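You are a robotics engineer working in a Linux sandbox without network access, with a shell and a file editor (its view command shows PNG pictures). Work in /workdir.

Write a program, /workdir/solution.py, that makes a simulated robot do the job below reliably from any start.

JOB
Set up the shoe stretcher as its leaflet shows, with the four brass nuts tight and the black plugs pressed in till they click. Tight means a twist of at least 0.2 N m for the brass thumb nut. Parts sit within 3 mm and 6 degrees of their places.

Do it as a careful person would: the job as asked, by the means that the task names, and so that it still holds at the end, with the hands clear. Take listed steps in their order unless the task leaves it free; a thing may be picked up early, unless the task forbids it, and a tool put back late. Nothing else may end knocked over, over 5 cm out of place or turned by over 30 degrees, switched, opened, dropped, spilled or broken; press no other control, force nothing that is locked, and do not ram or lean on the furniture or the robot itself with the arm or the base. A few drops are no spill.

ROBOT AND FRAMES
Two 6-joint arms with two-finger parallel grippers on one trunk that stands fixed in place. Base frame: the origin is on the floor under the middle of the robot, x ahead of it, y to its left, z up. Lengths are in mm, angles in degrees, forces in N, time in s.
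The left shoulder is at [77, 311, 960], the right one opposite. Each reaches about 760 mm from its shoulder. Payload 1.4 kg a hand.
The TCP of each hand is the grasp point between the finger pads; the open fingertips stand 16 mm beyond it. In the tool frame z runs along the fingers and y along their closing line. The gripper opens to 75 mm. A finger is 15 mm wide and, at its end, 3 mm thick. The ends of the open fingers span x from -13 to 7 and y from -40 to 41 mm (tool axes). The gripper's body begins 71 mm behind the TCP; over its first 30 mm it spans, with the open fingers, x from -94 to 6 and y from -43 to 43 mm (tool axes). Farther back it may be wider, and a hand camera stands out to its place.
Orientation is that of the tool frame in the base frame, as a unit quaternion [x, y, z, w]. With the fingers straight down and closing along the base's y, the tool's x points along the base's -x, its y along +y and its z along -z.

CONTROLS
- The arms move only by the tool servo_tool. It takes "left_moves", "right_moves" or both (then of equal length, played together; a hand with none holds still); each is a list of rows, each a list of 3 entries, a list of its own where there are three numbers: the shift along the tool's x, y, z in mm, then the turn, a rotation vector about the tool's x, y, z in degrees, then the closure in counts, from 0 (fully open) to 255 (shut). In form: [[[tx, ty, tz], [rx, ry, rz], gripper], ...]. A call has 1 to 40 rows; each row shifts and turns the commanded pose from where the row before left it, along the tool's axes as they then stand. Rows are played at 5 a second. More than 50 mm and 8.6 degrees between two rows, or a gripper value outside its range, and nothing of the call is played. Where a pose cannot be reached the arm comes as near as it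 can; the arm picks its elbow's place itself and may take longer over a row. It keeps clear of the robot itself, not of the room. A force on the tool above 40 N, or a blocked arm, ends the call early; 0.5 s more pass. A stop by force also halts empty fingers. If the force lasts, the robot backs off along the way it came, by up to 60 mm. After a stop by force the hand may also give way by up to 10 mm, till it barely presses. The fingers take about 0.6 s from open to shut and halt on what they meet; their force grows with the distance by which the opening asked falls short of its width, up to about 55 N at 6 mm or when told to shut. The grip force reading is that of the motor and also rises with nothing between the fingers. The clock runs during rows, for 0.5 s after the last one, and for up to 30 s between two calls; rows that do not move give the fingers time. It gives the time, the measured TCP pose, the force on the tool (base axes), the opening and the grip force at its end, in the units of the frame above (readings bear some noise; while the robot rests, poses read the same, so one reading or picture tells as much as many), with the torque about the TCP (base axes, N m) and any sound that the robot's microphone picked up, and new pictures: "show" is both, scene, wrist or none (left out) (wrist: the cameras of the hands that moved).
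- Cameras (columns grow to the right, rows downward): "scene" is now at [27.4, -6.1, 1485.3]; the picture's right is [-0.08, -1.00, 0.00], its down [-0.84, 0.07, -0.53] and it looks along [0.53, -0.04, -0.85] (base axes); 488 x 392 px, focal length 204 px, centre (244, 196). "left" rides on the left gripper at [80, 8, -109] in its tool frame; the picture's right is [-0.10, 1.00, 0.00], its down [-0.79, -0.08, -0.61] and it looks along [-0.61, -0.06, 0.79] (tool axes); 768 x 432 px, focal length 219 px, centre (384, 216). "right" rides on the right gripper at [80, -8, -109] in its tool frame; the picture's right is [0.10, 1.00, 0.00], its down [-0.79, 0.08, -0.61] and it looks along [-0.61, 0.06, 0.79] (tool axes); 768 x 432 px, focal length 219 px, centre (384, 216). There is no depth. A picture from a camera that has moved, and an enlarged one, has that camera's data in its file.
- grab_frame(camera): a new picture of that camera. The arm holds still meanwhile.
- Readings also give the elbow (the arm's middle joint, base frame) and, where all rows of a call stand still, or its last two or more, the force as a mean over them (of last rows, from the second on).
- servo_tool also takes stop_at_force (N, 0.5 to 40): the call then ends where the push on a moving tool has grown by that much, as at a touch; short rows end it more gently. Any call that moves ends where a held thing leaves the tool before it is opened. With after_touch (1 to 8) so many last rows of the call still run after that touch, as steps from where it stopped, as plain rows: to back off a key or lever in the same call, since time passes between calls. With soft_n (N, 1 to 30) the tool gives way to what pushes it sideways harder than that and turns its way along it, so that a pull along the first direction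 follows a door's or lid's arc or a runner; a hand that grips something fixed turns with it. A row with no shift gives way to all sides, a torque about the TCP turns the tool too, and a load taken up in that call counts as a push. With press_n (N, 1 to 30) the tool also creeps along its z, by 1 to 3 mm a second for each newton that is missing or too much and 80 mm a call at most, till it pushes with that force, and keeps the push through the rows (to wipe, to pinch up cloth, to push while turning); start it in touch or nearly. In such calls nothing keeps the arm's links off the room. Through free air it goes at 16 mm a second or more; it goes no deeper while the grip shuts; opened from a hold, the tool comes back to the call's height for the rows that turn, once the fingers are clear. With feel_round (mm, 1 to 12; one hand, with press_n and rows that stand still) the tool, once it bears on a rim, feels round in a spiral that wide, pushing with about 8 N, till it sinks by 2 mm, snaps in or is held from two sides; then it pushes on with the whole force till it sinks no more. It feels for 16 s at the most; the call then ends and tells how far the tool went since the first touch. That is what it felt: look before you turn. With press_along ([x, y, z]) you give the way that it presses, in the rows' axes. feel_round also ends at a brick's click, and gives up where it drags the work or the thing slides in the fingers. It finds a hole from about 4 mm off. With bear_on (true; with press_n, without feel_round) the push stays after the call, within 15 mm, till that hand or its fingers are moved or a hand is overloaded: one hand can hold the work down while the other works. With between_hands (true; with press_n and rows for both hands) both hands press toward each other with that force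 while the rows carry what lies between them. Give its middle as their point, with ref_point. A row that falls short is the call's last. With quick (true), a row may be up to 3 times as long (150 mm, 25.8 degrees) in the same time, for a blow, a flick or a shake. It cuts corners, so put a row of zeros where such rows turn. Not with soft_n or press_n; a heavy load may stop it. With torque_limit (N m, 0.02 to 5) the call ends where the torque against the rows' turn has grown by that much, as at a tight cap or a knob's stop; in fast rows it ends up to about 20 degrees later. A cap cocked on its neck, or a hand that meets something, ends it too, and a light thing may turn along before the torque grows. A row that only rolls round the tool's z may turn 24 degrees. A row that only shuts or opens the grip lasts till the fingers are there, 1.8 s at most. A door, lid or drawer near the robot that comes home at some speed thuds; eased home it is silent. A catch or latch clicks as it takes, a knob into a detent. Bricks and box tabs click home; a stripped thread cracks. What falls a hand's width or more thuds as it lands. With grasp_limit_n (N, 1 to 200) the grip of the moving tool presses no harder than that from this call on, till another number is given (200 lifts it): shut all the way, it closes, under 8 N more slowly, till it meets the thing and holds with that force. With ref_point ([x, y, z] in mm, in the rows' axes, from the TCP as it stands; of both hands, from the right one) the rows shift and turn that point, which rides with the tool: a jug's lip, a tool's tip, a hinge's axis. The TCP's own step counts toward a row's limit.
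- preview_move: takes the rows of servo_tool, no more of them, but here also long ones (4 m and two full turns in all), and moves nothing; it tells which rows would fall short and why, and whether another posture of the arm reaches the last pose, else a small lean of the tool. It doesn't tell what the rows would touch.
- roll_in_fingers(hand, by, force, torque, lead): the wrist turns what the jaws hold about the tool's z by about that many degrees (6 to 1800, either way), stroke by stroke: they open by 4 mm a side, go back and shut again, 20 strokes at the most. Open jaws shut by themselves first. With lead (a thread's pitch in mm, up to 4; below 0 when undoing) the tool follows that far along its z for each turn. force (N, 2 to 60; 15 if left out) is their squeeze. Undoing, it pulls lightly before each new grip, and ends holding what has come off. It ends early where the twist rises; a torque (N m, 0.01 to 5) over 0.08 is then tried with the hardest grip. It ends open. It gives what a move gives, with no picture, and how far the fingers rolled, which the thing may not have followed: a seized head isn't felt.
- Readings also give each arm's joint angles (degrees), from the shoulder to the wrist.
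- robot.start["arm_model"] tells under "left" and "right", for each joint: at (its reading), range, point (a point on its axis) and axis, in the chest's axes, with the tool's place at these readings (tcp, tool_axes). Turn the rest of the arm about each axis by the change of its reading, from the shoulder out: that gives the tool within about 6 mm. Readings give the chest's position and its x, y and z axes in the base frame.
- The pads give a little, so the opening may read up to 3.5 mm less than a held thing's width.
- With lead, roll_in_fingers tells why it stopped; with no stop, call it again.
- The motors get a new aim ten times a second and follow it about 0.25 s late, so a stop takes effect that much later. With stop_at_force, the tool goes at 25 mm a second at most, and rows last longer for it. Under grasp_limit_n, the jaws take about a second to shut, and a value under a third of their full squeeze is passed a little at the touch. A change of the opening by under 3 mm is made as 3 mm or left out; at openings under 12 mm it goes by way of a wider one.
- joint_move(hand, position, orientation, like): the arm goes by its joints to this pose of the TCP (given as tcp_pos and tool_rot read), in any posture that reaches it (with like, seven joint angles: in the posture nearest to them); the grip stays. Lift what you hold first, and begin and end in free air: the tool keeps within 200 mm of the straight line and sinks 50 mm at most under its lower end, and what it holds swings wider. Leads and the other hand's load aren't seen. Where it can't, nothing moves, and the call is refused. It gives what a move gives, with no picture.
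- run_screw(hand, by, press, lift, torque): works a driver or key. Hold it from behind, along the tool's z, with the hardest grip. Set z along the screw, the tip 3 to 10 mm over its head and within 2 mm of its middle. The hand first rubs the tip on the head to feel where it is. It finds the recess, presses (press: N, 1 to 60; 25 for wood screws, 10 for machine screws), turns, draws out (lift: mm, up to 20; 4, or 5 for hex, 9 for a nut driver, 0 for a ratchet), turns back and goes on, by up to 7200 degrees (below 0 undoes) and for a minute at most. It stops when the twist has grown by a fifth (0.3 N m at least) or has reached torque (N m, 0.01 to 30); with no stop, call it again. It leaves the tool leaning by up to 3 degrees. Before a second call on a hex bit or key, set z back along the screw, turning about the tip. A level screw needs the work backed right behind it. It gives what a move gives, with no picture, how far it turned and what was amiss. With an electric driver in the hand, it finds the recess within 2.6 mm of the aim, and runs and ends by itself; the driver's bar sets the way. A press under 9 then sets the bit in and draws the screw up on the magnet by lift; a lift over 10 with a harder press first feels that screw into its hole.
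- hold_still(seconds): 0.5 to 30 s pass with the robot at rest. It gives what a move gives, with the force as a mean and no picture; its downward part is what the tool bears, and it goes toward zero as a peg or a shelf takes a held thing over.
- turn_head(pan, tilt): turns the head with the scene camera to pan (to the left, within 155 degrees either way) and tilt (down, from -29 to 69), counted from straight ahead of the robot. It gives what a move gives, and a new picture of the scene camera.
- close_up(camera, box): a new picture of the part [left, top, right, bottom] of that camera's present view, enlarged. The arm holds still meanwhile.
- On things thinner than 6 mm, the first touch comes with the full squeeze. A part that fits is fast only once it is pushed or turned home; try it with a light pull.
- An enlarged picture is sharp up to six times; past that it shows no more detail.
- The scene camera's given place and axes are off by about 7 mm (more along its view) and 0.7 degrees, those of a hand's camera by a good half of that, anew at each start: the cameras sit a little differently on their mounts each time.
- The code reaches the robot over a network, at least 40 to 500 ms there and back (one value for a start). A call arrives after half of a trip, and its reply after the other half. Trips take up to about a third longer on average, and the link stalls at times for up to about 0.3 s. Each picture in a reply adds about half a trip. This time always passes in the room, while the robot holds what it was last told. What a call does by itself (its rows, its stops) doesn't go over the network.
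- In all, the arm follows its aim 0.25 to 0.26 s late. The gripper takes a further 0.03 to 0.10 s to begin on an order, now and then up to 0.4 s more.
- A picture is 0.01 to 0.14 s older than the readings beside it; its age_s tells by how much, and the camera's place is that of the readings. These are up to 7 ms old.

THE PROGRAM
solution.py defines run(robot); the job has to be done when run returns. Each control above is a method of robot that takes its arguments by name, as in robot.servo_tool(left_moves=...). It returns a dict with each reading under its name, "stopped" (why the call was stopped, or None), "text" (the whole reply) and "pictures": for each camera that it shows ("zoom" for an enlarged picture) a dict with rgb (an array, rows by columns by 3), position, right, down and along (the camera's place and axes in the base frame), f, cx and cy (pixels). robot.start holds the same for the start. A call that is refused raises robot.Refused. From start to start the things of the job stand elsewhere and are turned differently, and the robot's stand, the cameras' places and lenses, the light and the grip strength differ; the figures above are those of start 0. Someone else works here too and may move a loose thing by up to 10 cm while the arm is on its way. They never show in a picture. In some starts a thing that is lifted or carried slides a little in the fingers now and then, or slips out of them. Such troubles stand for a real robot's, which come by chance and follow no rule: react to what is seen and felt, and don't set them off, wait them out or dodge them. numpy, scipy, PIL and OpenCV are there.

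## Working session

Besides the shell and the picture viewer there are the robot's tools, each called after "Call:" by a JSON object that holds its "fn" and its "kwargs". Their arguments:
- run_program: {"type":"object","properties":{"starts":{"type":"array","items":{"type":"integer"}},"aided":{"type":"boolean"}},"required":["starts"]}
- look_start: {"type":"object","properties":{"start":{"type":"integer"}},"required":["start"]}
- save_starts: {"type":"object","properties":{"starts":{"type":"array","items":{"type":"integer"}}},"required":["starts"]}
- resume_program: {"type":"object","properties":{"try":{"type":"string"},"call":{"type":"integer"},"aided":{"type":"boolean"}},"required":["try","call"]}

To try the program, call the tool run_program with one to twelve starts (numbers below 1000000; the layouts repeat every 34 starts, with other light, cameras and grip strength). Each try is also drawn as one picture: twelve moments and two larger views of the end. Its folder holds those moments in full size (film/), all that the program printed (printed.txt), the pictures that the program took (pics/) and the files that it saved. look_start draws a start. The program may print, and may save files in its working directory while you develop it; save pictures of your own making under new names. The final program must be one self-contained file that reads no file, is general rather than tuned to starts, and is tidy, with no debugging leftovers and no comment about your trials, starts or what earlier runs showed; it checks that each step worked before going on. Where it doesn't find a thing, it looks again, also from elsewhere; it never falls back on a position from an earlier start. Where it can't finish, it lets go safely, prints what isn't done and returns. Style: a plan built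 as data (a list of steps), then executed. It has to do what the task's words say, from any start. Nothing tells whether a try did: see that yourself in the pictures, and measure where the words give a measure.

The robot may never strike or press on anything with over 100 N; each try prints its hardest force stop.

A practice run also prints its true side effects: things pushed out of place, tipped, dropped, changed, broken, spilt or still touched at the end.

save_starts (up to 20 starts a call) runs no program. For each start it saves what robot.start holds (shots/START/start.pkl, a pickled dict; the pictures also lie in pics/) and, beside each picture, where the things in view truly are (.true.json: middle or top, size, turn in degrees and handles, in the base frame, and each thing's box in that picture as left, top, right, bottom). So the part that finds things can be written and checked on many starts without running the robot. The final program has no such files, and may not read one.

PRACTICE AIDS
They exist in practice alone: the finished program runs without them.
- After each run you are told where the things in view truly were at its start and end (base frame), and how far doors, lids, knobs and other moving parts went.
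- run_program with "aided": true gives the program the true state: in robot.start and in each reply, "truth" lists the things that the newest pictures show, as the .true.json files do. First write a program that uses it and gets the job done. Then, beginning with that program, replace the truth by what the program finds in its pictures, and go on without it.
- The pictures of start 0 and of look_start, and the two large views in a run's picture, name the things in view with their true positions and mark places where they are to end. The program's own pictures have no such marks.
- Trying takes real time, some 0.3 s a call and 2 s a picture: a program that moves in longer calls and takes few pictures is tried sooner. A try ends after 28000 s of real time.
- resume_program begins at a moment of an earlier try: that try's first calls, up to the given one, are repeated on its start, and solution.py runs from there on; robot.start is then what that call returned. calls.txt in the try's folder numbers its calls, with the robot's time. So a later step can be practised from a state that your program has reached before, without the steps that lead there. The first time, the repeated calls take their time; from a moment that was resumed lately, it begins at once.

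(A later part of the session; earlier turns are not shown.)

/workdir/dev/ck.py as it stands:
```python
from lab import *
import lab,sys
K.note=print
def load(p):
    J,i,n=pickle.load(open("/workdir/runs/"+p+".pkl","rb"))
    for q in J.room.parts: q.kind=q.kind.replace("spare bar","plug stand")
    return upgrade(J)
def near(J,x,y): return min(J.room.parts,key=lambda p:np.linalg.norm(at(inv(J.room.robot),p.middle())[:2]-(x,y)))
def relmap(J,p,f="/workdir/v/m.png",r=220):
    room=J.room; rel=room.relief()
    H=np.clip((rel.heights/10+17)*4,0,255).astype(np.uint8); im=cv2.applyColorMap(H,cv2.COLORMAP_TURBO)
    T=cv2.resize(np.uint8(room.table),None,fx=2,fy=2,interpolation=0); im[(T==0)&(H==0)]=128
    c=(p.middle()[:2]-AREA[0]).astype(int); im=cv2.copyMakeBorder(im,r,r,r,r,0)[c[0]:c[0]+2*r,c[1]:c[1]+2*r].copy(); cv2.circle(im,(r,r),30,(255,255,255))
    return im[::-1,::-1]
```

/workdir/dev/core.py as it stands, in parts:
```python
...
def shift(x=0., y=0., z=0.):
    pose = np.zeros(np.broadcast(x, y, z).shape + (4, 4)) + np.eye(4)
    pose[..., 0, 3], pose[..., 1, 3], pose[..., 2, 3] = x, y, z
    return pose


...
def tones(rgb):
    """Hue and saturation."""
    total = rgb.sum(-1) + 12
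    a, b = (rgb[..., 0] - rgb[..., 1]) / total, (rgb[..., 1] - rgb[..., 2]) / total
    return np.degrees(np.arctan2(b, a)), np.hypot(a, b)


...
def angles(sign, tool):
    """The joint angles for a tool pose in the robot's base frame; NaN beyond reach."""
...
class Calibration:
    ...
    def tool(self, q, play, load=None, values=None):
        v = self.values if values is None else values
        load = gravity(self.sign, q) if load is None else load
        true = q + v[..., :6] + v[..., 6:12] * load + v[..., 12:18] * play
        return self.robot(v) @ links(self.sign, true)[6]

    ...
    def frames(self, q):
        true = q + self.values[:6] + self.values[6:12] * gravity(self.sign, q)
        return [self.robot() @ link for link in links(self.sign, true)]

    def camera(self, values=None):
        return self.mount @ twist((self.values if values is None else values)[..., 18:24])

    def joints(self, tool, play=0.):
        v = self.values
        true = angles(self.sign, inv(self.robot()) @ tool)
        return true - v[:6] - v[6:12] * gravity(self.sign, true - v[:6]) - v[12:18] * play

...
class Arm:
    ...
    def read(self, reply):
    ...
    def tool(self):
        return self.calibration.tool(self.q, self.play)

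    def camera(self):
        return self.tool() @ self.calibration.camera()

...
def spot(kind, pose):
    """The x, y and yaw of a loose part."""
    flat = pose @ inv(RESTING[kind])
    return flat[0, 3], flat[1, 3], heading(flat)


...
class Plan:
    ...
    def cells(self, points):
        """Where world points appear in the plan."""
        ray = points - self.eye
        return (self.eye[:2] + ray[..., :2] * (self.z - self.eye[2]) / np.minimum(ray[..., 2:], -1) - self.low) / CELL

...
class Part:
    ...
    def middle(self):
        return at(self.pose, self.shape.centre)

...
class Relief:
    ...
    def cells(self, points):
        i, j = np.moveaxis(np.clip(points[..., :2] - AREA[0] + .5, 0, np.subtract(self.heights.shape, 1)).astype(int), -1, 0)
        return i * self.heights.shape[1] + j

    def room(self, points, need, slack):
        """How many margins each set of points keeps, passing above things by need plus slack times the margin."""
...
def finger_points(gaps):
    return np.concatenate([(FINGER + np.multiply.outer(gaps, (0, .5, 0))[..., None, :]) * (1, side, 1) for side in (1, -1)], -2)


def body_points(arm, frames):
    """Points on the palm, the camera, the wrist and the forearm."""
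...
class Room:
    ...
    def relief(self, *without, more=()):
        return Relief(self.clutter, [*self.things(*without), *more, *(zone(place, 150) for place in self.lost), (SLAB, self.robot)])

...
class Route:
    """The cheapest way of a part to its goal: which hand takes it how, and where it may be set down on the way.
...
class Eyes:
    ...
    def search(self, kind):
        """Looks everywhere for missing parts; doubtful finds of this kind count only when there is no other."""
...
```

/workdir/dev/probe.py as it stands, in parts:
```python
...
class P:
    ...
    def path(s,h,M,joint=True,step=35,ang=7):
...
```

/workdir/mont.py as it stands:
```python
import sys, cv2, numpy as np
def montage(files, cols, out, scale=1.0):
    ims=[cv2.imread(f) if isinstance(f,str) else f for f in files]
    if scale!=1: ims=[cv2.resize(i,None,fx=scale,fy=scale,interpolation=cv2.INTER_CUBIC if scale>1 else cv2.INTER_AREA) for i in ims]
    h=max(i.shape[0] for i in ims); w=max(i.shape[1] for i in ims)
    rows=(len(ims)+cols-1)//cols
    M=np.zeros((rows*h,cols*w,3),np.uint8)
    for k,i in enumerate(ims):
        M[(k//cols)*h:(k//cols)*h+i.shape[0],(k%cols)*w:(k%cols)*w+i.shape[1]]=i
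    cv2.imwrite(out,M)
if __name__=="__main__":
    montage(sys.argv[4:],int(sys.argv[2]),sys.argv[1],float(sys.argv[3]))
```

View /workdir/v/m.png

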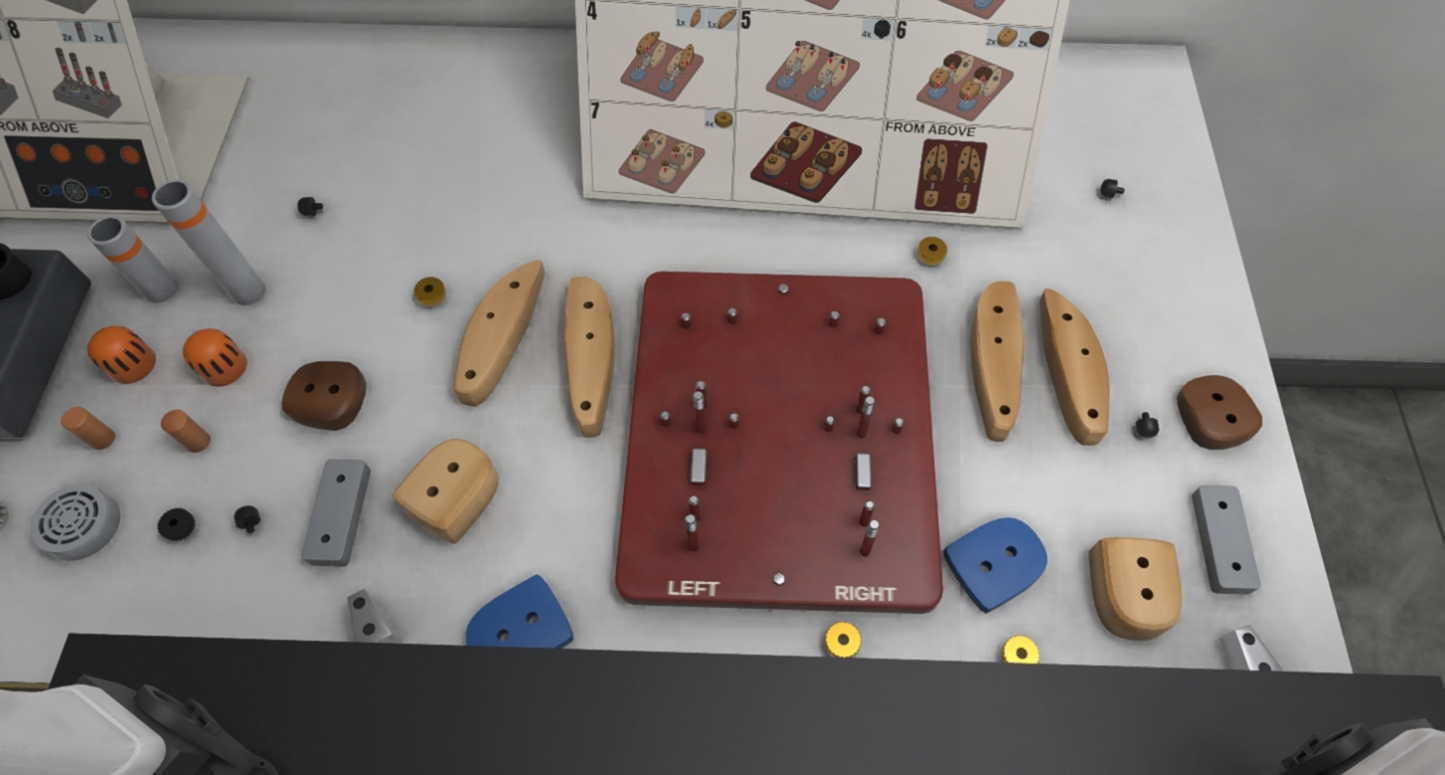

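```bash
cd /workdir; ls runs/053_start3/pics | grep png | awk -F_ '$1>915 && $1<950 || $1>40 && $1<50' | tr '\n' ' '; python3 mont.py v/m.png 2 0.8 $(ls runs/053_start3/pics/*.png | awk -F/ '{split($4,a,"_"); if (a[1]>927 && a[1]<950) print}' | head -8)
```

```text
041_right.png 044_right.png 046_right.png 049_right.png 916_zoom.png 918_right.png 919_zoom.png 925_zoom.png 930_left.png 
```

View /workdir/v/m.png

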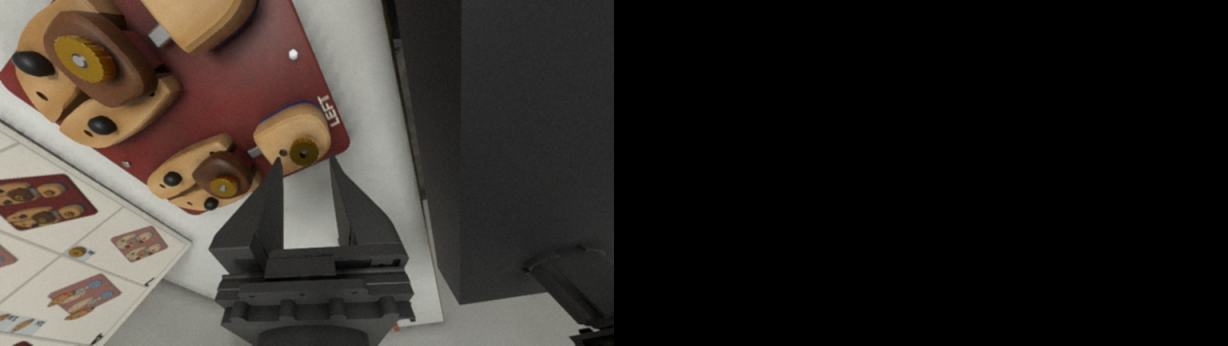

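```bash
cd /workdir; ls runs/053_start3/pics | grep png | sort -n | tail -28 | tr '\n' ' '; tail -40 runs/053_start3/calls.txt | cut -c1-120; python3 mont.py v/m.png 2 0.8 $(ls runs/053_start3/pics | grep png | sort -n | tail -9 | head -6 | sed 's#^#runs/053_start3/pics/#')
```

```text
1305_zoom.png 1307_zoom.png 1309_zoom.png 1311_zoom.png 1314_zoom.png 1316_zoom.png 1318_zoom.png 1321_zoom.png 1323_zoom.png 1325_scene.png 1326_scene.png 1327_zoom.png 1328_zoom.png 1329_zoom.png 1330_zoom.png 1331_zoom.png 1332_zoom.png 1333_zoom.png 1334_zoom.png 1336_zoom.png 1338_zoom.png 1340_zoom.png 1342_zoom.png 1345_zoom.png 1347_zoom.png 1349_zoom.png 1352_zoom.png 1354_zoom.png 1250 3207.6 s close_up
1251 3210.6 s servo_tool
1252 3210.8 s close_up
1253 3216.4 s servo_tool
1254 3225.3 s servo_tool
1255 3225.5 s close_up
1256 3228.6 s servo_tool
1257 3228.9 s close_up
1258 3238.1 s servo_tool
1259 3239.3 s turn_head
1260 3239.6 s grab_frame
1261 3239.9 s close_up
1262 3240.2 s close_up
1263 3240.5 s close_up
1264 3240.8 s close_up
1265 3241.1 s close_up
1266 3241.4 s close_up
1267 3241.8 s close_up
1268 3242.1 s close_up
1269 3248.1 s servo_tool
1270 3248.3 s close_up
1271 3251.7 s servo_tool
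1272 3252.0 s close_up
1273 3257.2 s servo_tool
1274 3257.4 s close_up
1275 3263.2 s servo_tool
1276 3263.4 s close_up
1277 3269.2 s servo_tool
1278 3275.2 s servo_tool
1279 3275.5 s close_up
1280 3281.8 s servo_tool
1281 3282.0 s close_up
1282 3285.0 s servo_tool
1283 3285.2 s close_up
1284 3290.8 s servo_tool
1285 3299.7 s servo_tool
1286 3299.9 s close_up
1287 3303.1 s servo_tool
1288 3303.3 s close_up
1289 3312.6 s servo_tool
```

View /workdir/v/m.png

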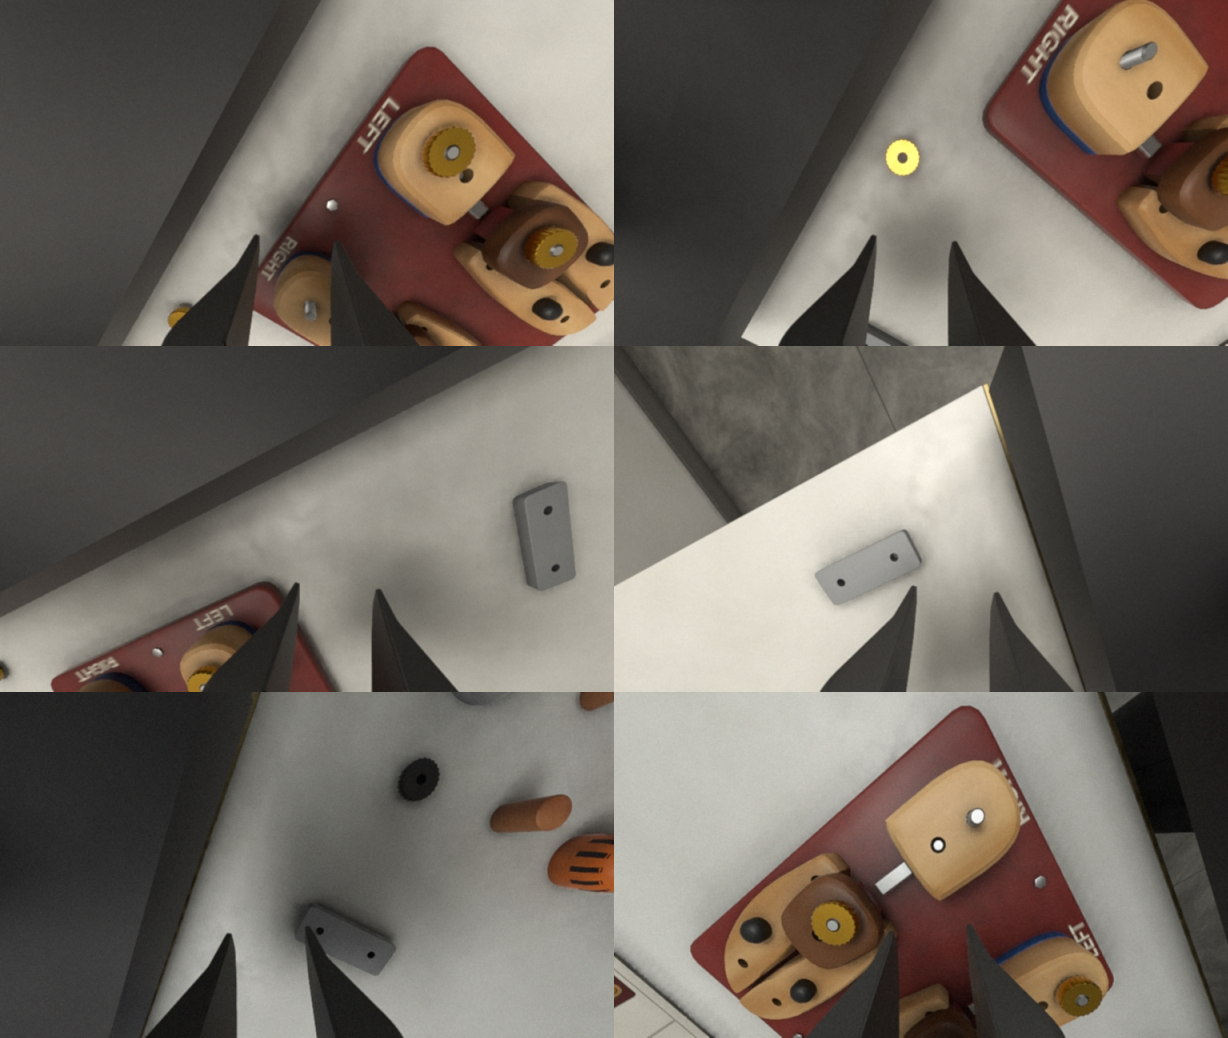

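```bash
cd /workdir; cat > /tmp/q.py <<'E'
import sys,glob; sys.path.insert(0,"/workdir/dev")
from ck import *
J=load("053_start3/ck/s30")
for f,h,(x,y) in (("pics/1338_zoom.png","right",(350,197)),("ov/0527.jpg","left",(340,230))):
    im=cv2.imread("/workdir/runs/053_start3/"+f)[...,::-1].astype(np.float32)
    if "ov" in f: im=(im/255)**(1/.7)*255; w=1
    else: w=J.link.arms[h].white
    c=im[y-2:y+3,x-2:x+3].mean((0,1)); print(c,w,tones(c/w))
E
python3 /tmp/q.py; for a in "15 STEP.13 STEP.14" "8 STEP.16 STEP.18"; do set -- $a; echo == $1; awk "/$2 /{f=1} /$3 /{f=0} f" runs/053_start$1/notes.txt | cut -c1-170; done
```

```text
[254.6 254.2 133.5] [1.  1.  0.9] (np.float64(93.2723472833934), np.float64(0.17009189624936893))
[235.4 237.  166.2] 1 (np.float32(91.35405), np.float32(0.10883821))
== 15
288 STEP 13 press the inner plug till it clicks (left stretcher) True clock 598 cpu 0
288 CHECKPOINT s13
288 route plug right 4.40 None True
291 rival 0.89
291 loose plug 0.92 4.67 0.00 [ 0.2 -2.2  0.1]
293 rival 0.62
293 loose plug 1.00 5.92 0.00 [-1.7 -0.6 -0.3]
293 route plug right 4.47 None True
296 loose plug 0.92 4.67 0.00 [1.9 1.5 0.4]
296 route plug right 4.41 None True
298 sink [-2.6 -2.2 -1.4] [0. 0. 0.]
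299    ! servo_tool stopped in row 6 (right hand): the force on the tool passed its limit at 40 N (the readings are from after the stop); the commanded pose is now the me
301 TROUBLE stand a plug in the inner toe half (right stretcher) stopped in row 6 (right hand): the force on the tool passed its limit at 40 N (the readings are from afte
301 route plug right 5.81 None False
304 loose plug 0.99 5.12 0.00 [ 0.1 -0.5 -0.4]
304 route plug right 5.81 None False
306 sink [-1.3 -0.3 -0.7] [0. 0. 0.]
307 sink [-0.9 -0.1  0.5] [-0.7  0.3 -0.4]
308 touched 17.20
309 gripped 16.40 18.00
311 held plug 1.00 0.00 [ 0.8 -0.   0.8  0.   0.6  0. ]
311 fit cost inf
311 set down 0.40 5.00 [-160. -292. -100.]
313 laid [ 2.5 -2.7  3.8  0.7 -0.2 -0.7] [ 0.1 -0.6  5.6]
315 route plug right 2.10 None True
318 loose plug 1.00 5.91 0.00 [-0.7  1.5  0.1]
318 route plug right 2.10 None True
320 sink [-0.7  2.2 -0.6] [0. 0. 0.]
321 sink [-0.2 -0.  -0.4] [-1.3 -0.2 -0.3]
322 touched 17.20
323 gripped 16.40 18.00
325 held plug 1.00 0.00 [-1.  -0.  -0.6 -0.   0.3  0.1]
325 fit cost 1.25
327 plate 0.37 0.12 112.40 [-0.1  1.1 -0.  -0.1  0.   0.2]
328 held plug 0.91 0.00 [-0.1  0.  -0.  -0.   0.4  0. ]
330 peck [0.9 1.7 0.2] [0. 0.] [0. 0. 0.] [0.6 0.4 0.2] [-1.8 -0.1  4.5]
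332 peck [-0.9 -0.6 -5.8] [0. 0.] [0.5 0.9 0. ] [-0.   0.1  0.1] [-1.3 -1.1  3.7]
333 in [0.5 0.4 2.5 0.4 0.3 0. ] [ 0.5 -1.   4.3]
336 fitted plug 0.87 0.00 43.80 [ 0.   0.8  1.3 -0.2  0.2  0. ]
== 8
525 STEP 16 stand a plug in the outer toe half (left stretcher) True clock 1080 cpu 4
525 CHECKPOINT s16
527 plate 0.73 0.43 411.34 [-0.4 -0.9 -0.1  0.1 -0.1  0.1]
528 standing 0.88 [0.7 0.5 0.1]
530 sink [ 2.  -1.3  3. ] [0. 0. 0.]
532 sink [ 0.8 -0.6  1.9] [ 0.3 -1.3  1.7]
534 push 8 [-0.4 -0.7 -1.5] [-0.2  0.3  6. ]
535 push 13 [-2.4  0.3 -4.6] [-0.7  0.5 10.8]
536 push 17 [-3.6  0.7 -6.9] [ 3.6 -1.7 16.4]
537    ! servo_tool stopped in row 5 (left hand): the arm was blocked (hand on something outside); the commanded pose is now the measured one
539 push 20 [-0.1 -1.3  0.8] [ 4.1 -2.3  1.7]
540    ! servo_tool stopped in row 8 (left hand): the arm was blocked (hand on something outside); the commanded pose is now the measured one
542 push 23 [-1.7 -0.6  0.3] [ 2.5 -1.   1.5]
543    ! servo_tool stopped in row 8 (left hand): the arm was blocked (hand on something outside); the commanded pose is now the measured one
545 push 26 [-6.4  1.8 -2.4] [ 2.4 -1.7  2.7]
547 TROUBLE press the outer plug till it clicks (left stretcher) the plug did not click
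551 plate 0.62 0.54 227.31 [ 0.1  1.1  0.3 -0.  -0.  -0. ]
552 standing 0.81 [ 0.4 -1.2  0.4]
554 sink [1.  1.  2.1] [0. 0. 0.]
556 push 8 [ 0.1  0.7 -1.1] [-0.9  0.6  6.8]
557 push 13 [-1.3  1.3 -4.2] [ 1.4 -0.7 11.3]
558 push 17 [-3.   1.5 -6.7] [ 1.3 -0.9 15.7]
559    ! servo_tool stopped in row 5 (left hand): the arm was blocked (hand on something outside); the commanded pose is now the measured one
559    + {'heard': 'snap'}
561 push 20 [ 0.4  0.3 -0. ] [ 2.9 -1.5  0.9]
563 STEP 17 press the outer plug till it clicks (left stretcher) True clock 1138 cpu 0
563 CHECKPOINT s17
563 route plug right 6.45 None False
567 rival 0.79
567 loose plug 1.00 4.41 0.00 [ 1.4 -1.6 -1.8]
567 route plug right 6.76 None False
569 sink [0.8 2.  0.2] [0. 0. 0.]
570 sink [ 0.7  1.6 -0.1] [0.2 1.2 0.1]
572 sink [-2.   0.9 -0.9] [0.4 1.8 0. ]
574 sink [-0.5 -0.8  0.1] [-0.3  1.9 -0.2]
575 touched 17.30
576 gripped 16.50 18.00
578 held plug 1.00 0.00 [-0.9 -0.3  0.3  0.2 -0.1 -0.1]
578 fit cost inf
578 set down 0.28 4.87 [  12. -372.   60.]
580 laid [-0.7 -0.7  3.4  0.1 -0.2 -0.2] [ 0.8 -1.2  4.1]
582 route plug right 2.10 None True
585 loose plug 1.00 6.11 0.00 [ 2.4 -1.9 -0.1]
585 route plug right 2.10 None True
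587 sink [-0.7 -3.3 -1.3] [0. 0. 0.]
588 sink [ 0.1 -0.3  0.7] [-1.4  1.2 -0.7]
589 touched 17.30
590 gripped 16.30 18.00
592 held plug 1.00 0.00 [-0.6 -0.2  0.5  0.2  0.9 -0.3]
592 fit cost 1.24
594 plate 0.53 0.04 145.68 [-0.3 -0.2 -0.2  0.1 -0.  -0.1]
595 held plug 1.00 0.00 [-0.2  0.   0.3 -0.   0.3  0. ]
597 peck [-0.3 -0.7 -4.3] [0. 0.] [0. 0. 0.] [-0.2  0.  -0.1] [-4.3 -1.3  3.2]
598 in [-0.2  1.   2.6 -0.1  0.3 -0.2] [-1.9 -1.1  4.2]
601 fitted plug 0.85 0.00 43.58 [-0.   1.2  1.5 -0.3  0.2  0. ]
```

```bash
cd /workdir; cat > /tmp/q.py <<'E'
import sys,glob; sys.path.insert(0,"/workdir/dev")
from ck import *
L=pickle.load(open("/workdir/runs/053_start15/log.pkl","rb"))
J=load("053_start15/ck/s13"); a=J.link.arms["right"]
for r in L:
    if 296<r["n"]<302: print(r["n"],r["call"],r["q"]["right"].round(1),r.get("right_tcp_pos"),r.get("right_force"),r.get("right_ft_torque"),angles(1,r["cmd"]["right"]).round(1),r.get("right_finger_gap"))
print(L[298]["text"][:900])
p=near(J,340,-350); print(p.kind,spot(p.kind,p.pose))
print([(p.kind,at(inv(J.room.robot),p.middle()).round()) for p in J.room.parts if not p.fitted])
E
python3 /tmp/q.py; for a in "0 STEP.6 STEP.7" "11 STEP.6 STEP.7" "6 STEP.6 STEP.7"; do set -- $a; echo == $1; awk "/$2 /{f=1} /$3 /{f=0} f" runs/053_start$1/notes.txt | cut -c1-150 | grep -v "sink\|peck\|down [0-9]"| head -60; done
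```

```text
297 servo_tool [  6.   -0.3 166.4 -27.2 122.3  30.9] [321.9, -342.3, 804.8] [-0.4, -0.1, 4.2] [0.09, 0.09, 0.06] [  6.1   0.4 166.9 -29.2 123.2  29.7] 33.1
298 servo_tool [  5.6   8.  167.6 -37.  122.3  30.8] [322.8, -344.2, 786.8] [1.0, 1.9, 3.7] [0.05, 0.09, 0.0] [  5.6   9.2 168.2 -39.1 123.4  29.6] 33.1
299 servo_tool [  6.   16.4 167.9 -44.5 122.3  31. ] [319.1, -343.0, 767.0] [-1.6, 0.5, 6.2] [0.22, 0.08, 0.17] [  6.1  18.4 166.7 -48.3 123.4  29.6] 32.8
300 joint_move [  6.   16.4 167.9 -44.5 122.4  31. ] [319.1, -343.1, 767.0] [-2.7, 0.3, 4.9] [0.2, 0.08, 0.13] [  6.1  18.4 166.7 -48.3 123.4  29.6] 32.8
301 joint_move [  6.   16.4 167.9 -44.5 122.4  31. ] [319.0, -343.2, 767.1] [-2.1, 0.3, 3.8] [0.18, 0.04, 0.08] [  5.9  16.3 168.  -44.5 122.3  31. ] 32.8
clock: 628.4
left_tcp_pos: [170.4, 492.5, 1019.2]
left_tool_rot: [-0.499, 0.861, 0.045, 0.086]
left_force: [0.0, 1.0, -0.2]
left_mean force: [0.44, 0.34, -0.99]
left_ft_torque: [-0.02, 0.04, 0.03]
left_finger_gap: 49.5
left_finger_force: 0.1
left_joint angles: [-60.5, -10.9, 0.0, 104.5, 75.2, 89.5, -0.3]
left_elbow: [44.9, 274.0, 1219.0]
right_tcp_pos: [319.1, -343.0, 767.0]
right_tool_rot: [0.289, 0.86, -0.143, 0.396]
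right_force: [-1.6, 0.5, 6.2]
right_mean force: [-5.68, 1.68, 13.14]
right_ft_torque: [0.22, 0.08, 0.17]
right_finger_gap: 32.8
right_finger_force: 0.0
right_joint angles: [6.0, 16.4, 0.0, 167.9, -44.5, 122.3, 31.0]
right_elbow: [154.1, -289.9, 1213.0]
right joints allow a turn about the tool's z of: [50.0, -40.0]
chest position: [-0.1, 0.0, 960.0]
chest axes: [[1.0, 0.0, 0.0002], [0.0, 1.0, -0.0002], [-0.0002, 0.0002, 1.0]]
head pan, tilt: [2.0, 60.1]
stops so far: 1, the
plug (np.float64(-136.59772545981335), np.float64(-278.6781568722848), np.float64(-38.40288813193026))
[('heel block', array([ 394., -361.,  757.])), ('instep block', array([ 729., -404.,  750.])), ('instep block', array([675., 212., 750.])), ('heel block', array([273.,  34., 757.])), ('plug', array([ 324., -358.,  749.])), ('plug stand', array([ 373., -431.,  748.])), ('plug', array([351., 156., 749.])), ('plug', array([502., 236., 749.])), ('nut', array([ 451., -429.,  747.])), ('nut', array([ 286., -136.,  747.])), ('nut', array([369., 208., 747.])), ('nut', array([304., 313., 747.])), ('plug stand', array([382., 274., 748.]))]
== 0
159 STEP 6 fit the spreader wedge (left stretcher) True clock 365 cpu 3
159 CHECKPOINT s6
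159 route wedge left 5.84 None True
162 loose wedge 1.10 6.49 0.00 [-0.9  0.  -0.1]
162 route wedge left 5.66 None True
167 gripped 41.90 43.20
169 held wedge 0.83 0.00 [-0.1 -0.  -0.2 -0.4 -2.7  0.3]
169 fit cost inf
171 laid [ 4.8  2.1  2.9 -0.1  0.5 -0.1] [0.8 0.7 2.7]
173 route wedge right 0.47 None True
177 loose wedge 0.90 5.08 0.00 [1.8 1.4 0.2]
177 route wedge right 0.47 None True
185 gripped 41.90 43.20
187 held wedge 0.65 0.71 [-0.6  0.   0.1  0.3  0.4  0. ]
187 fit cost 0.39
190 plate 0.82 0.52 535.18 [-1.7  0.6 -0.4  0.  -0.2  0.1]
191 held wedge 0.58 0.09 [ 0.  -0.1 -0.1 -0.2  0.4 -0.1]
191 held wedge 0.62 0.22 [-2.7 -0.5  2.6 -0.   3.5 -0.4]
191 TROUBLE fit the spreader wedge (right stretcher) the wedge is not seen in the hand
193 laid [-2.7 -0.2  2.6  0.1 -0.1  0. ] [-0.5 -1.2  3.8]
195 route wedge right 0.89 None True
198 loose wedge 0.99 5.76 0.00 [-0.6  1.2  0.3]
198 route wedge right 0.89 None True
204 gripped 41.90 43.20
206 held wedge 0.87 1.00 [ 0.2 -0.1  0.3 -0.3 -0.2 -0.2]
206 fit cost 0.60
208 plate 0.66 0.46 604.03 [-0.4  0.3  0.5 -0.1  0.  -0. ]
209 held wedge 1.00 1.00 [ 0.2 -0.  -0.2  0.  -0.1  0.2]
217 fitted wedge 0.65 0.25 124.49 [-0.   0.8  1.6  0.  -0.4  0.2]
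== 11
121 STEP 6 fit the spreader wedge (left stretcher) True clock 272 cpu 2
121 CHECKPOINT s6
121 route wedge right 0.30 None True
125 loose wedge 0.96 5.53 0.00 [ 1.8 -2.8  0.1]
125 route wedge right 0.30 None True
129 gripped 41.90 43.20
131 held wedge 0.54 0.03 [ 0.1 -0.2 -0.  -0.1  0.8 -0. ]
131 held wedge 0.54 0.03 [ 0.1 -0.2 -0.  -0.2  0.9 -0.1]
133 laid [ 2.3  1.2  3.2 -0.4  0.4  0.2] [-0.2 -0.7  5.7]
135 route wedge right 0.30 None True
138 loose wedge 0.87 4.95 0.00 [ 0.3  0.4 -0.2]
138 route wedge right 0.30 None True
142 gripped 41.90 43.20
144 held wedge 0.37 0.00 [-0.1 -0.1 -0.1 -0.1  0.4  0.3]
144 held wedge 0.38 0.00 [-0.1 -0.1 -0.1 -0.2  0.5  0.3]
146 laid [ 2.1  0.8  3.1 -0.2  0.7 -0. ] [1.1 0.6 5.3]
148 route wedge right 0.30 None True
151 loose wedge 0.94 5.38 0.00 [0.1 0.2 0.1]
151 route wedge right 0.30 None True
155 gripped 41.90 43.20
157 held wedge 0.28 0.06 [-0.1 -0.1 -0.  -0.   0.2  0.1]
157 held wedge 0.28 0.06 [-0.2 -0.1  0.1 -0.   0.4  0.1]
159 laid [2.2 0.5 3.  0.  0.5 0.2] [0.3 0.1 5.2]
161 route wedge right 0.30 None True
164 loose wedge 0.99 5.77 0.00 [ 0.4  0.  -0. ]
164 route wedge right 0.30 None True
168 gripped 41.90 43.20
170 held wedge 0.62 0.00 [-0.4 -0.1 -0.1  0.2  0.5 -0.2]
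170 held wedge 0.61 0.00 [-0.5 -0.1 -0.   0.3  0.7 -0.2]
172 laid [ 1.5 -0.2  3.1  0.1  0.2  0.1] [0.7 0.4 5.1]
174 route wedge right 0.30 None True
177 loose wedge 0.99 5.74 0.00 [ 0.4  0.5 -0.1]
177 route wedge right 0.30 None True
181 gripped 41.90 43.20
183 held wedge 0.64 0.03 [-0.4 -0.1  0.1  0.2  0.5 -0. ]
183 held wedge 0.64 0.03 [-0.6 -0.   0.2  0.3  0.8  0.1]
185 laid [ 1.1 -0.1  3.3  0.1  0.4 -0.1] [ 0.3 -0.1  5.7]
187 route wedge right 0.30 None True
190 loose wedge 0.98 5.67 0.00 [-0.4  0.2  0. ]
190 route wedge right 0.30 None True
194 gripped 41.90 43.20
196 held wedge 0.59 0.00 [-0.4 -0.1 -0.   0.2  0.4 -0. ]
196 held wedge 0.59 0.00 [-0.6 -0.   0.1  0.3  0.7  0.1]
198 laid [ 1.1 -0.2  3.2  0.   0.5 -0.1] [ 1.  -0.4  5.6]
200 route wedge right 0.30 None True
203 loose wedge 1.00 5.83 0.00 [-0.1  0.2  0.1]
203 route wedge right 0.30 None True
207 gripped 41.90 43.20
209 held wedge 0.61 0.00 [-0.4 -0.1  0.   0.1  0.5 -0. ]
209 held wedge 0.61 0.00 [-0.6 -0.1  0.2  0.1  0.7 -0. ]
211 laid [ 1.1 -0.6  3.2  0.1  0.4  0. ] [0.6 0.2 5.3]
213 route wedge right 0.30 None True
216 loose wedge 1.01 5.90 0.00 [ 0.1  0.5 -0. ]
216 route wedge right 0.30 None True
220 gripped 41.90 43.20
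222 held wedge 0.63 0.03 [-0.2 -0.1  0.3  0.2  0.6  0. ]
222 held wedge 0.63 0.03 [-0.3 -0.1  0.4  0.2  0.8 -0. ]
224 laid [ 1.5 -0.1  3.6  0.   0.3 -0.1] [ 0.1 -0.3  5.7]
226 TROUBLE fit the spreader wedge (right stretcher) the wedge could not be held the right way
226 route wedge right 1.77 None True
== 6
115 STEP 6 fit the spreader wedge (left stretcher) True clock 234 cpu 3
115 CHECKPOINT s6
115 route wedge left 9.66 None False
119 loose wedge 1.04 5.93 0.00 [-3.1  3.8  0.1]
119 route wedge left 8.81 None False
124 gripped 24.20 44.83
126 TROUBLE fit the spreader wedge (right stretcher) the wedge was missed
126 route wedge left 7.22 None True
129 loose wedge 0.46 0.66 0.00 [-1.9  1.8 -1.9]
131 loose wedge 0.21 1.36 0.00 [-3.3 -0.3 13. ]
132 round [(np.float64(1.79), array([-4.5, -4.6,  0. ])), (np.float64(0.67), array([-46.8, -63.3,   0. ]))]
133 loose wedge 1.03 5.72 0.00 [ 0.1  0.4 -0.2]
133 route wedge left 8.36 None False
148 gripped 22.10 27.20
150 held wedge 0.94 1.00 [-0.4  0.1  0.2  0.3  0.4  0.3]
150 fit cost inf
152 laid [ 2.2 -0.3  2.2  0.2  0.1 -0.3] [ 2.1 -1.   4. ]
154 route wedge right 0.32 None True
158 loose wedge 0.97 5.66 0.00 [ 3.2  2.3 -0. ]
158 route wedge right 0.32 None True
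162 gripped 41.90 43.20
164 held wedge 0.77 0.63 [-0.2 -0.2  0.7 -0.   0.3  0. ]
164 fit cost 0.31
166 plate 0.89 0.38 829.63 [-0.4  0.1  0.4 -0.1 -0.2  0.1]
167 held wedge 1.00 1.00 [-0.1 -0.   0.2  0.   0.2 -0.1]
177 fitted wedge 0.61 0.48 120.39 [-0.7  0.7  0.7  0.3 -0.4 -0.1]
```

```bash
cd /workdir; cat > /tmp/q.py <<'E'
import sys,glob; sys.path.insert(0,"/workdir/dev")
from ck import *
L=pickle.load(open("/workdir/runs/053_start15/log.pkl","rb"))
J=load("053_start15/ck/s13"); a=J.link.arms["right"]; p=near(J,324,-358)
print(L[298]["text"][900:])
print(a.calibration.values.round(2))
rel=J.room.relief(p)
for q in (L[297]["q"]["right"],L[298]["q"]["right"],angles(1,L[298]["cmd"]["right"])):
    fr=a.calibration.frames(q); pts=np.concatenate([body_points(a,fr),at(fr[6],finger_points(33.))])
    R=at(inv(J.room.robot),pts); over=pts[:,2]-rel.heights.ravel()[rel.cells(pts)]/10
    print("tcp",at(inv(J.room.robot),fr[6][:3,3]).round(),"lowest",over.min(),over.argmin(),len(pts),"slab",np.maximum(R[:,0]-162,R[:,2]-858).min(), "cam",at(inv(J.room.robot),(fr[6]@a.calibration.camera())[:3,3]).round())
r=Route(J.room,rel,p,shift(64.2,-39.7,26)); print(r.cost,a.calibration.joints(r.tool),at(inv(J.room.robot),r.tool[:3,3]))
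E
python3 /tmp/q.py; python3 mont.py v/m.png 2 0.8 runs/053_start11/ov/{0131,0157,0222,0216}.jpg runs/053_start0/ov/0191.jpg runs/053_start15/ov/0296.jpg
```

```text
 hardest at 40 N
stopped in row 6 (right hand): the force on the tool passed its limit at 40 N (the readings are from after the stop); the commanded pose is now the measured one
[-0.3  0.3 -0.7  4.  -1.7  2.   0.   0.   0.1  0.4  0.8  0.  -0.1 -0.1 -0.  -0.1 -0.2 -0.1  0.8  3.7  2.1 -0.5  0.1  0.3 -8.9 -3.1 -0.6 -0.3 -0.9 -1.2]
tcp [ 312. -354.  776.] lowest 21.520348829015447 338 511 slab 12.57752365748263 cam [ 206. -275.  795.]
tcp [ 309. -352.  756.] lowest 1.1934442251061572 338 511 slab 9.317836175519233 cam [ 203. -274.  777.]
tcp [ 324. -355.  760.] lowest 5.47012324874504 338 511 slab 23.577151138588363 cam [ 216. -276.  774.]
4.3984875020072876 [  6.4  17.4 167.9 -47.2 122.7  31.1] [ 315.5 -351.2  757.7]
```

View /workdir/v/m.png

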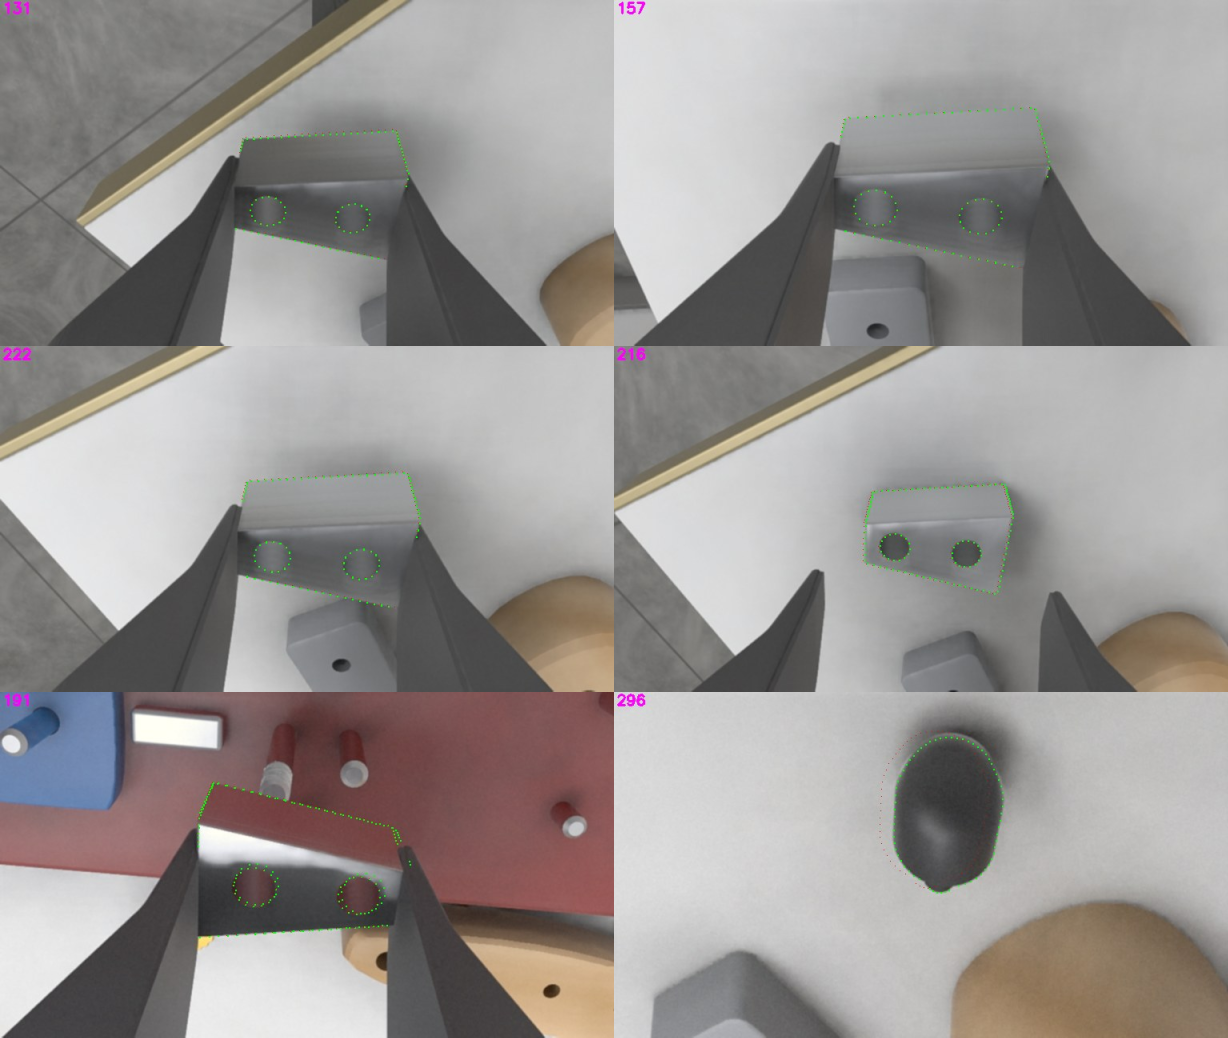

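```bash
cd /workdir; cat > /tmp/q.py <<'E'
import sys,glob,re; sys.path.insert(0,"/workdir/dev")
from ck import *
for d in sorted(glob.glob("/workdir/runs/0[345]*_start*")):
    try: L=pickle.load(open(d+"/log.pkl","rb")); T=open(d+"/notes.txt").read().split("\n")
    except Exception: continue
    for i,r in enumerate(L):
        if r.get("stopped") and "left the tool" in r["stopped"]:
            h="left" if "left hand" in r["stopped"] else "right"
            t=[l for l in T if "TROUBLE" in l and 0<=int(l.split()[0])-r["n"]<5]
            a,b=np.array(L[i-1].get(h+"_tcp_pos",L[i-2].get(h+"_tcp_pos",L[i-3].get(h+"_tcp_pos")))),np.array(r[h+"_tcp_pos"])
            print(d[14:],r["n"],re.search(r"row \d+",r["stopped"])[0],"of",len(r["kw"].get(h+"_moves",[])),t[0].split("TROUBLE")[1].split("(")[0] if t else "",a.round(),(b-a).round(),r.get("heard"))
E
python3 /tmp/q.py; grep -c "gripped" runs/053*/notes.txt; for s in 8; do awk "/STEP 4 /{f=1} /STEP 5 /{f=0} f" runs/053_start$s/notes.txt | cut -c1-150 | grep -v "sink\|peck\|down [0-9]"| head -60; done
```

```text
046_start16 745 row 15 of 34  [412.  95. 830.] [18. -2.  2.] None
046_start16 761 row 20 of 34  [413.  96. 827.] [ 15. -11.   3.] None
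046_start16 773 row 20 of 34  [412.  95. 826.] [ 15. -10.   3.] None
046_start16 781 row 16 of 34  [413.  95. 826.] [18. -5.  4.] None
046_start16 793 row 20 of 34  [413.  95. 826.] [ 15. -10.   4.] None
046_start16 805 row 16 of 34  [412.  95. 826.] [18. -4.  5.] None
049_start10 254 row 7 of 15  fit the outer toe half  [517. 316. 788.] [  -5. -124.   71.] None
049_start10 315 row 7 of 8  fit the outer toe half  [ 527. -185.  763.] [-2.  0. 26.] None
049_start2 592 row 7 of 32  fit the heel block  [230. 466. 793.] [ 16.  18. 138.] None
049_start4 521 row 7 of 40  fit the instep block  [ 731. -282.  772.] [-70.  -6. 117.] None
049_start8 194 row 7 of 7  fit the inner toe half  [ 597. -258.  762.] [-1.  1. 23.] None
049_start9 626 row 6 of 12  fit the instep block  [ 721. -370.  790.] [-74.   8.  14.] None
050_start13 624 row 8 of 8  fit the instep block  [731. 390. 767.] [ 8. -0. 52.] None
050_start13 655 row 14 of 15  fit the instep block  [714. 389. 791.] [-81.  -4.  18.] None
051_start12 76 row 5 of 14  fit the heel riser  [ 432. -134.  785.] [-4. -5. 19.] None
051_start12 118 row 7 of 7  fit the spreader wedge  [ 532. -307.  765.] [-4. -1. 22.] None
051_start13 589 row 13 of 13  stand a plug in the outer toe half  [ 744. -289.  794.] [-204.  -11.   14.] None
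051_start7 423 row 11 of 40  stand a plug in the outer toe half  [604. 346. 786.] [ 22. -32. 258.] thud
053_start12 181 row 5 of 8  fit the inner toe half  [577. 179. 779.] [ 2.  2. 25.] None
053_start12 230 row 5 of 9  fit the inner toe half  [569. 180. 798.] [37. 24. 25.] None
053_start12 321 row 10 of 16  fit the outer toe half  [596. 276. 799.] [ -35. -161.   91.] None
053_start15 799 row 23 of 35  [362.  15. 831.] [19. -3. -5.] None
053_start2 569 row 11 of 28  fit the heel block  [239. 428. 802.] [ 156. -180.   36.] None
053_start8 105 row 7 of 7  fit the heel riser  [ 430. -138.  852.] [ -2.   0. -22.] None
053_start8 744 row 6 of 13  fit the heel block  [ 436. -330.  790.] [  3. 119.  53.] None
runs/053_start0/notes.txt:28
runs/053_start11/notes.txt:33
runs/053_start12/notes.txt:14
runs/053_start15/notes.txt:25
runs/053_start2/notes.txt:26
runs/053_start3/notes.txt:29
runs/053_start5/notes.txt:24
runs/053_start6/notes.txt:27
runs/053_start7/notes.txt:30
runs/053_start8/notes.txt:31
76 STEP 4 fit the heel riser (left stretcher) True clock 154 cpu 1
76 CHECKPOINT s4
76 route heel riser right 0.75 None True
80 loose heel riser 1.12 6.06 0.00 [ 1.  -3.1 -0.1]
80 route heel riser right 0.75 None True
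85 gripped 57.00 58.00
87 held heel riser 1.00 1.00 [-0.2 -0.2  1.4  0.2  0.2 -0.2]
87 fit cost inf
89 laid [-0.3 -3.2  3.3  0.7 -0.1 -0.1] [-0.1 -0.5  6. ]
91 route heel riser right 0.77 None True
94 loose heel riser 0.96 5.03 0.00 [-1.2  0.1 -0. ]
94 route heel riser right 0.77 None True
98 gripped 57.10 58.00
100 held heel riser 0.99 1.00 [-0.6 -0.1  0.8  0.3 -0.3 -0.4]
100 fit cost 0.46
102 plate 0.81 0.47 707.78 [ 0.2 -0.3  0.2  0.  -0.1 -0.1]
103 held heel riser 1.00 1.00 [-0.2  0.   0.2  0.1 -0.2  0.1]
105    ! servo_tool stopped in row 7 (right hand): the held thing left the tool; the commanded pose is now the measured one
107 TROUBLE fit the heel riser (right stretcher) stopped in row 7 (right hand): the held thing left the tool; the commanded pose is now the measured o
125 route heel riser right 9.90 None False
128 loose heel riser 1.02 5.30 0.00 [-4.6  2.6 -1.2]
128 route heel riser right 4.55 None True
133 gripped 57.00 58.00
135 held heel riser 0.98 1.00 [ 1.6 -0.1 -0.6  0.3 -0.3 -0.7]
135 fit cost inf
137 laid [-0.7  1.3  2.7 -0.3 -0.1 -0.1] [-0.6  1.6  5.8]
139 route heel riser right 0.77 None True
142 loose heel riser 0.92 4.74 0.00 [-0.4 -0.5 -0.1]
142 route heel riser right 0.77 None True
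146 gripped 57.00 58.00
148 held heel riser 0.72 1.00 [-0.4 -0.2  1.2  0.3 -0.1 -0.8]
148 fit cost 0.46
150 plate 0.80 0.46 690.93 [-0.1 -0.2 -0.1 -0.  -0.1  0. ]
151 held heel riser 0.99 1.00 [ 0.3 -0.1 -0.3  0.1  0.1 -0. ]
161 fitted heel riser 0.69 0.12 185.00 [-0.8  0.9  2.7  0.3  1.   0.5]
```

```bash
cd /workdir; cat > /tmp/q.py <<'E'
import re,glob,sys
d=sys.argv[1]
fs=sorted(glob.glob(d+"/pics/*.png"),key=lambda f:int(f.split("/")[-1].split("_")[0]))
calls=[l.split() for l in open(d+"/calls.txt")]
pic=[int(c[0]) for c in calls if c[-1] in("close_up","grab_frame","turn_head") and c[0].isdigit()]
m=dict(zip(pic,fs[3:])); print(*[m[int(n)] for n in sys.argv[2:]])
E
cp /tmp/q.py dev/pic.py; python3 mont.py v/m.png 2 0.8 $(python3 dev/pic.py runs/053_start8 94 142 100 148 103 151)
```

```text
(no output)
```

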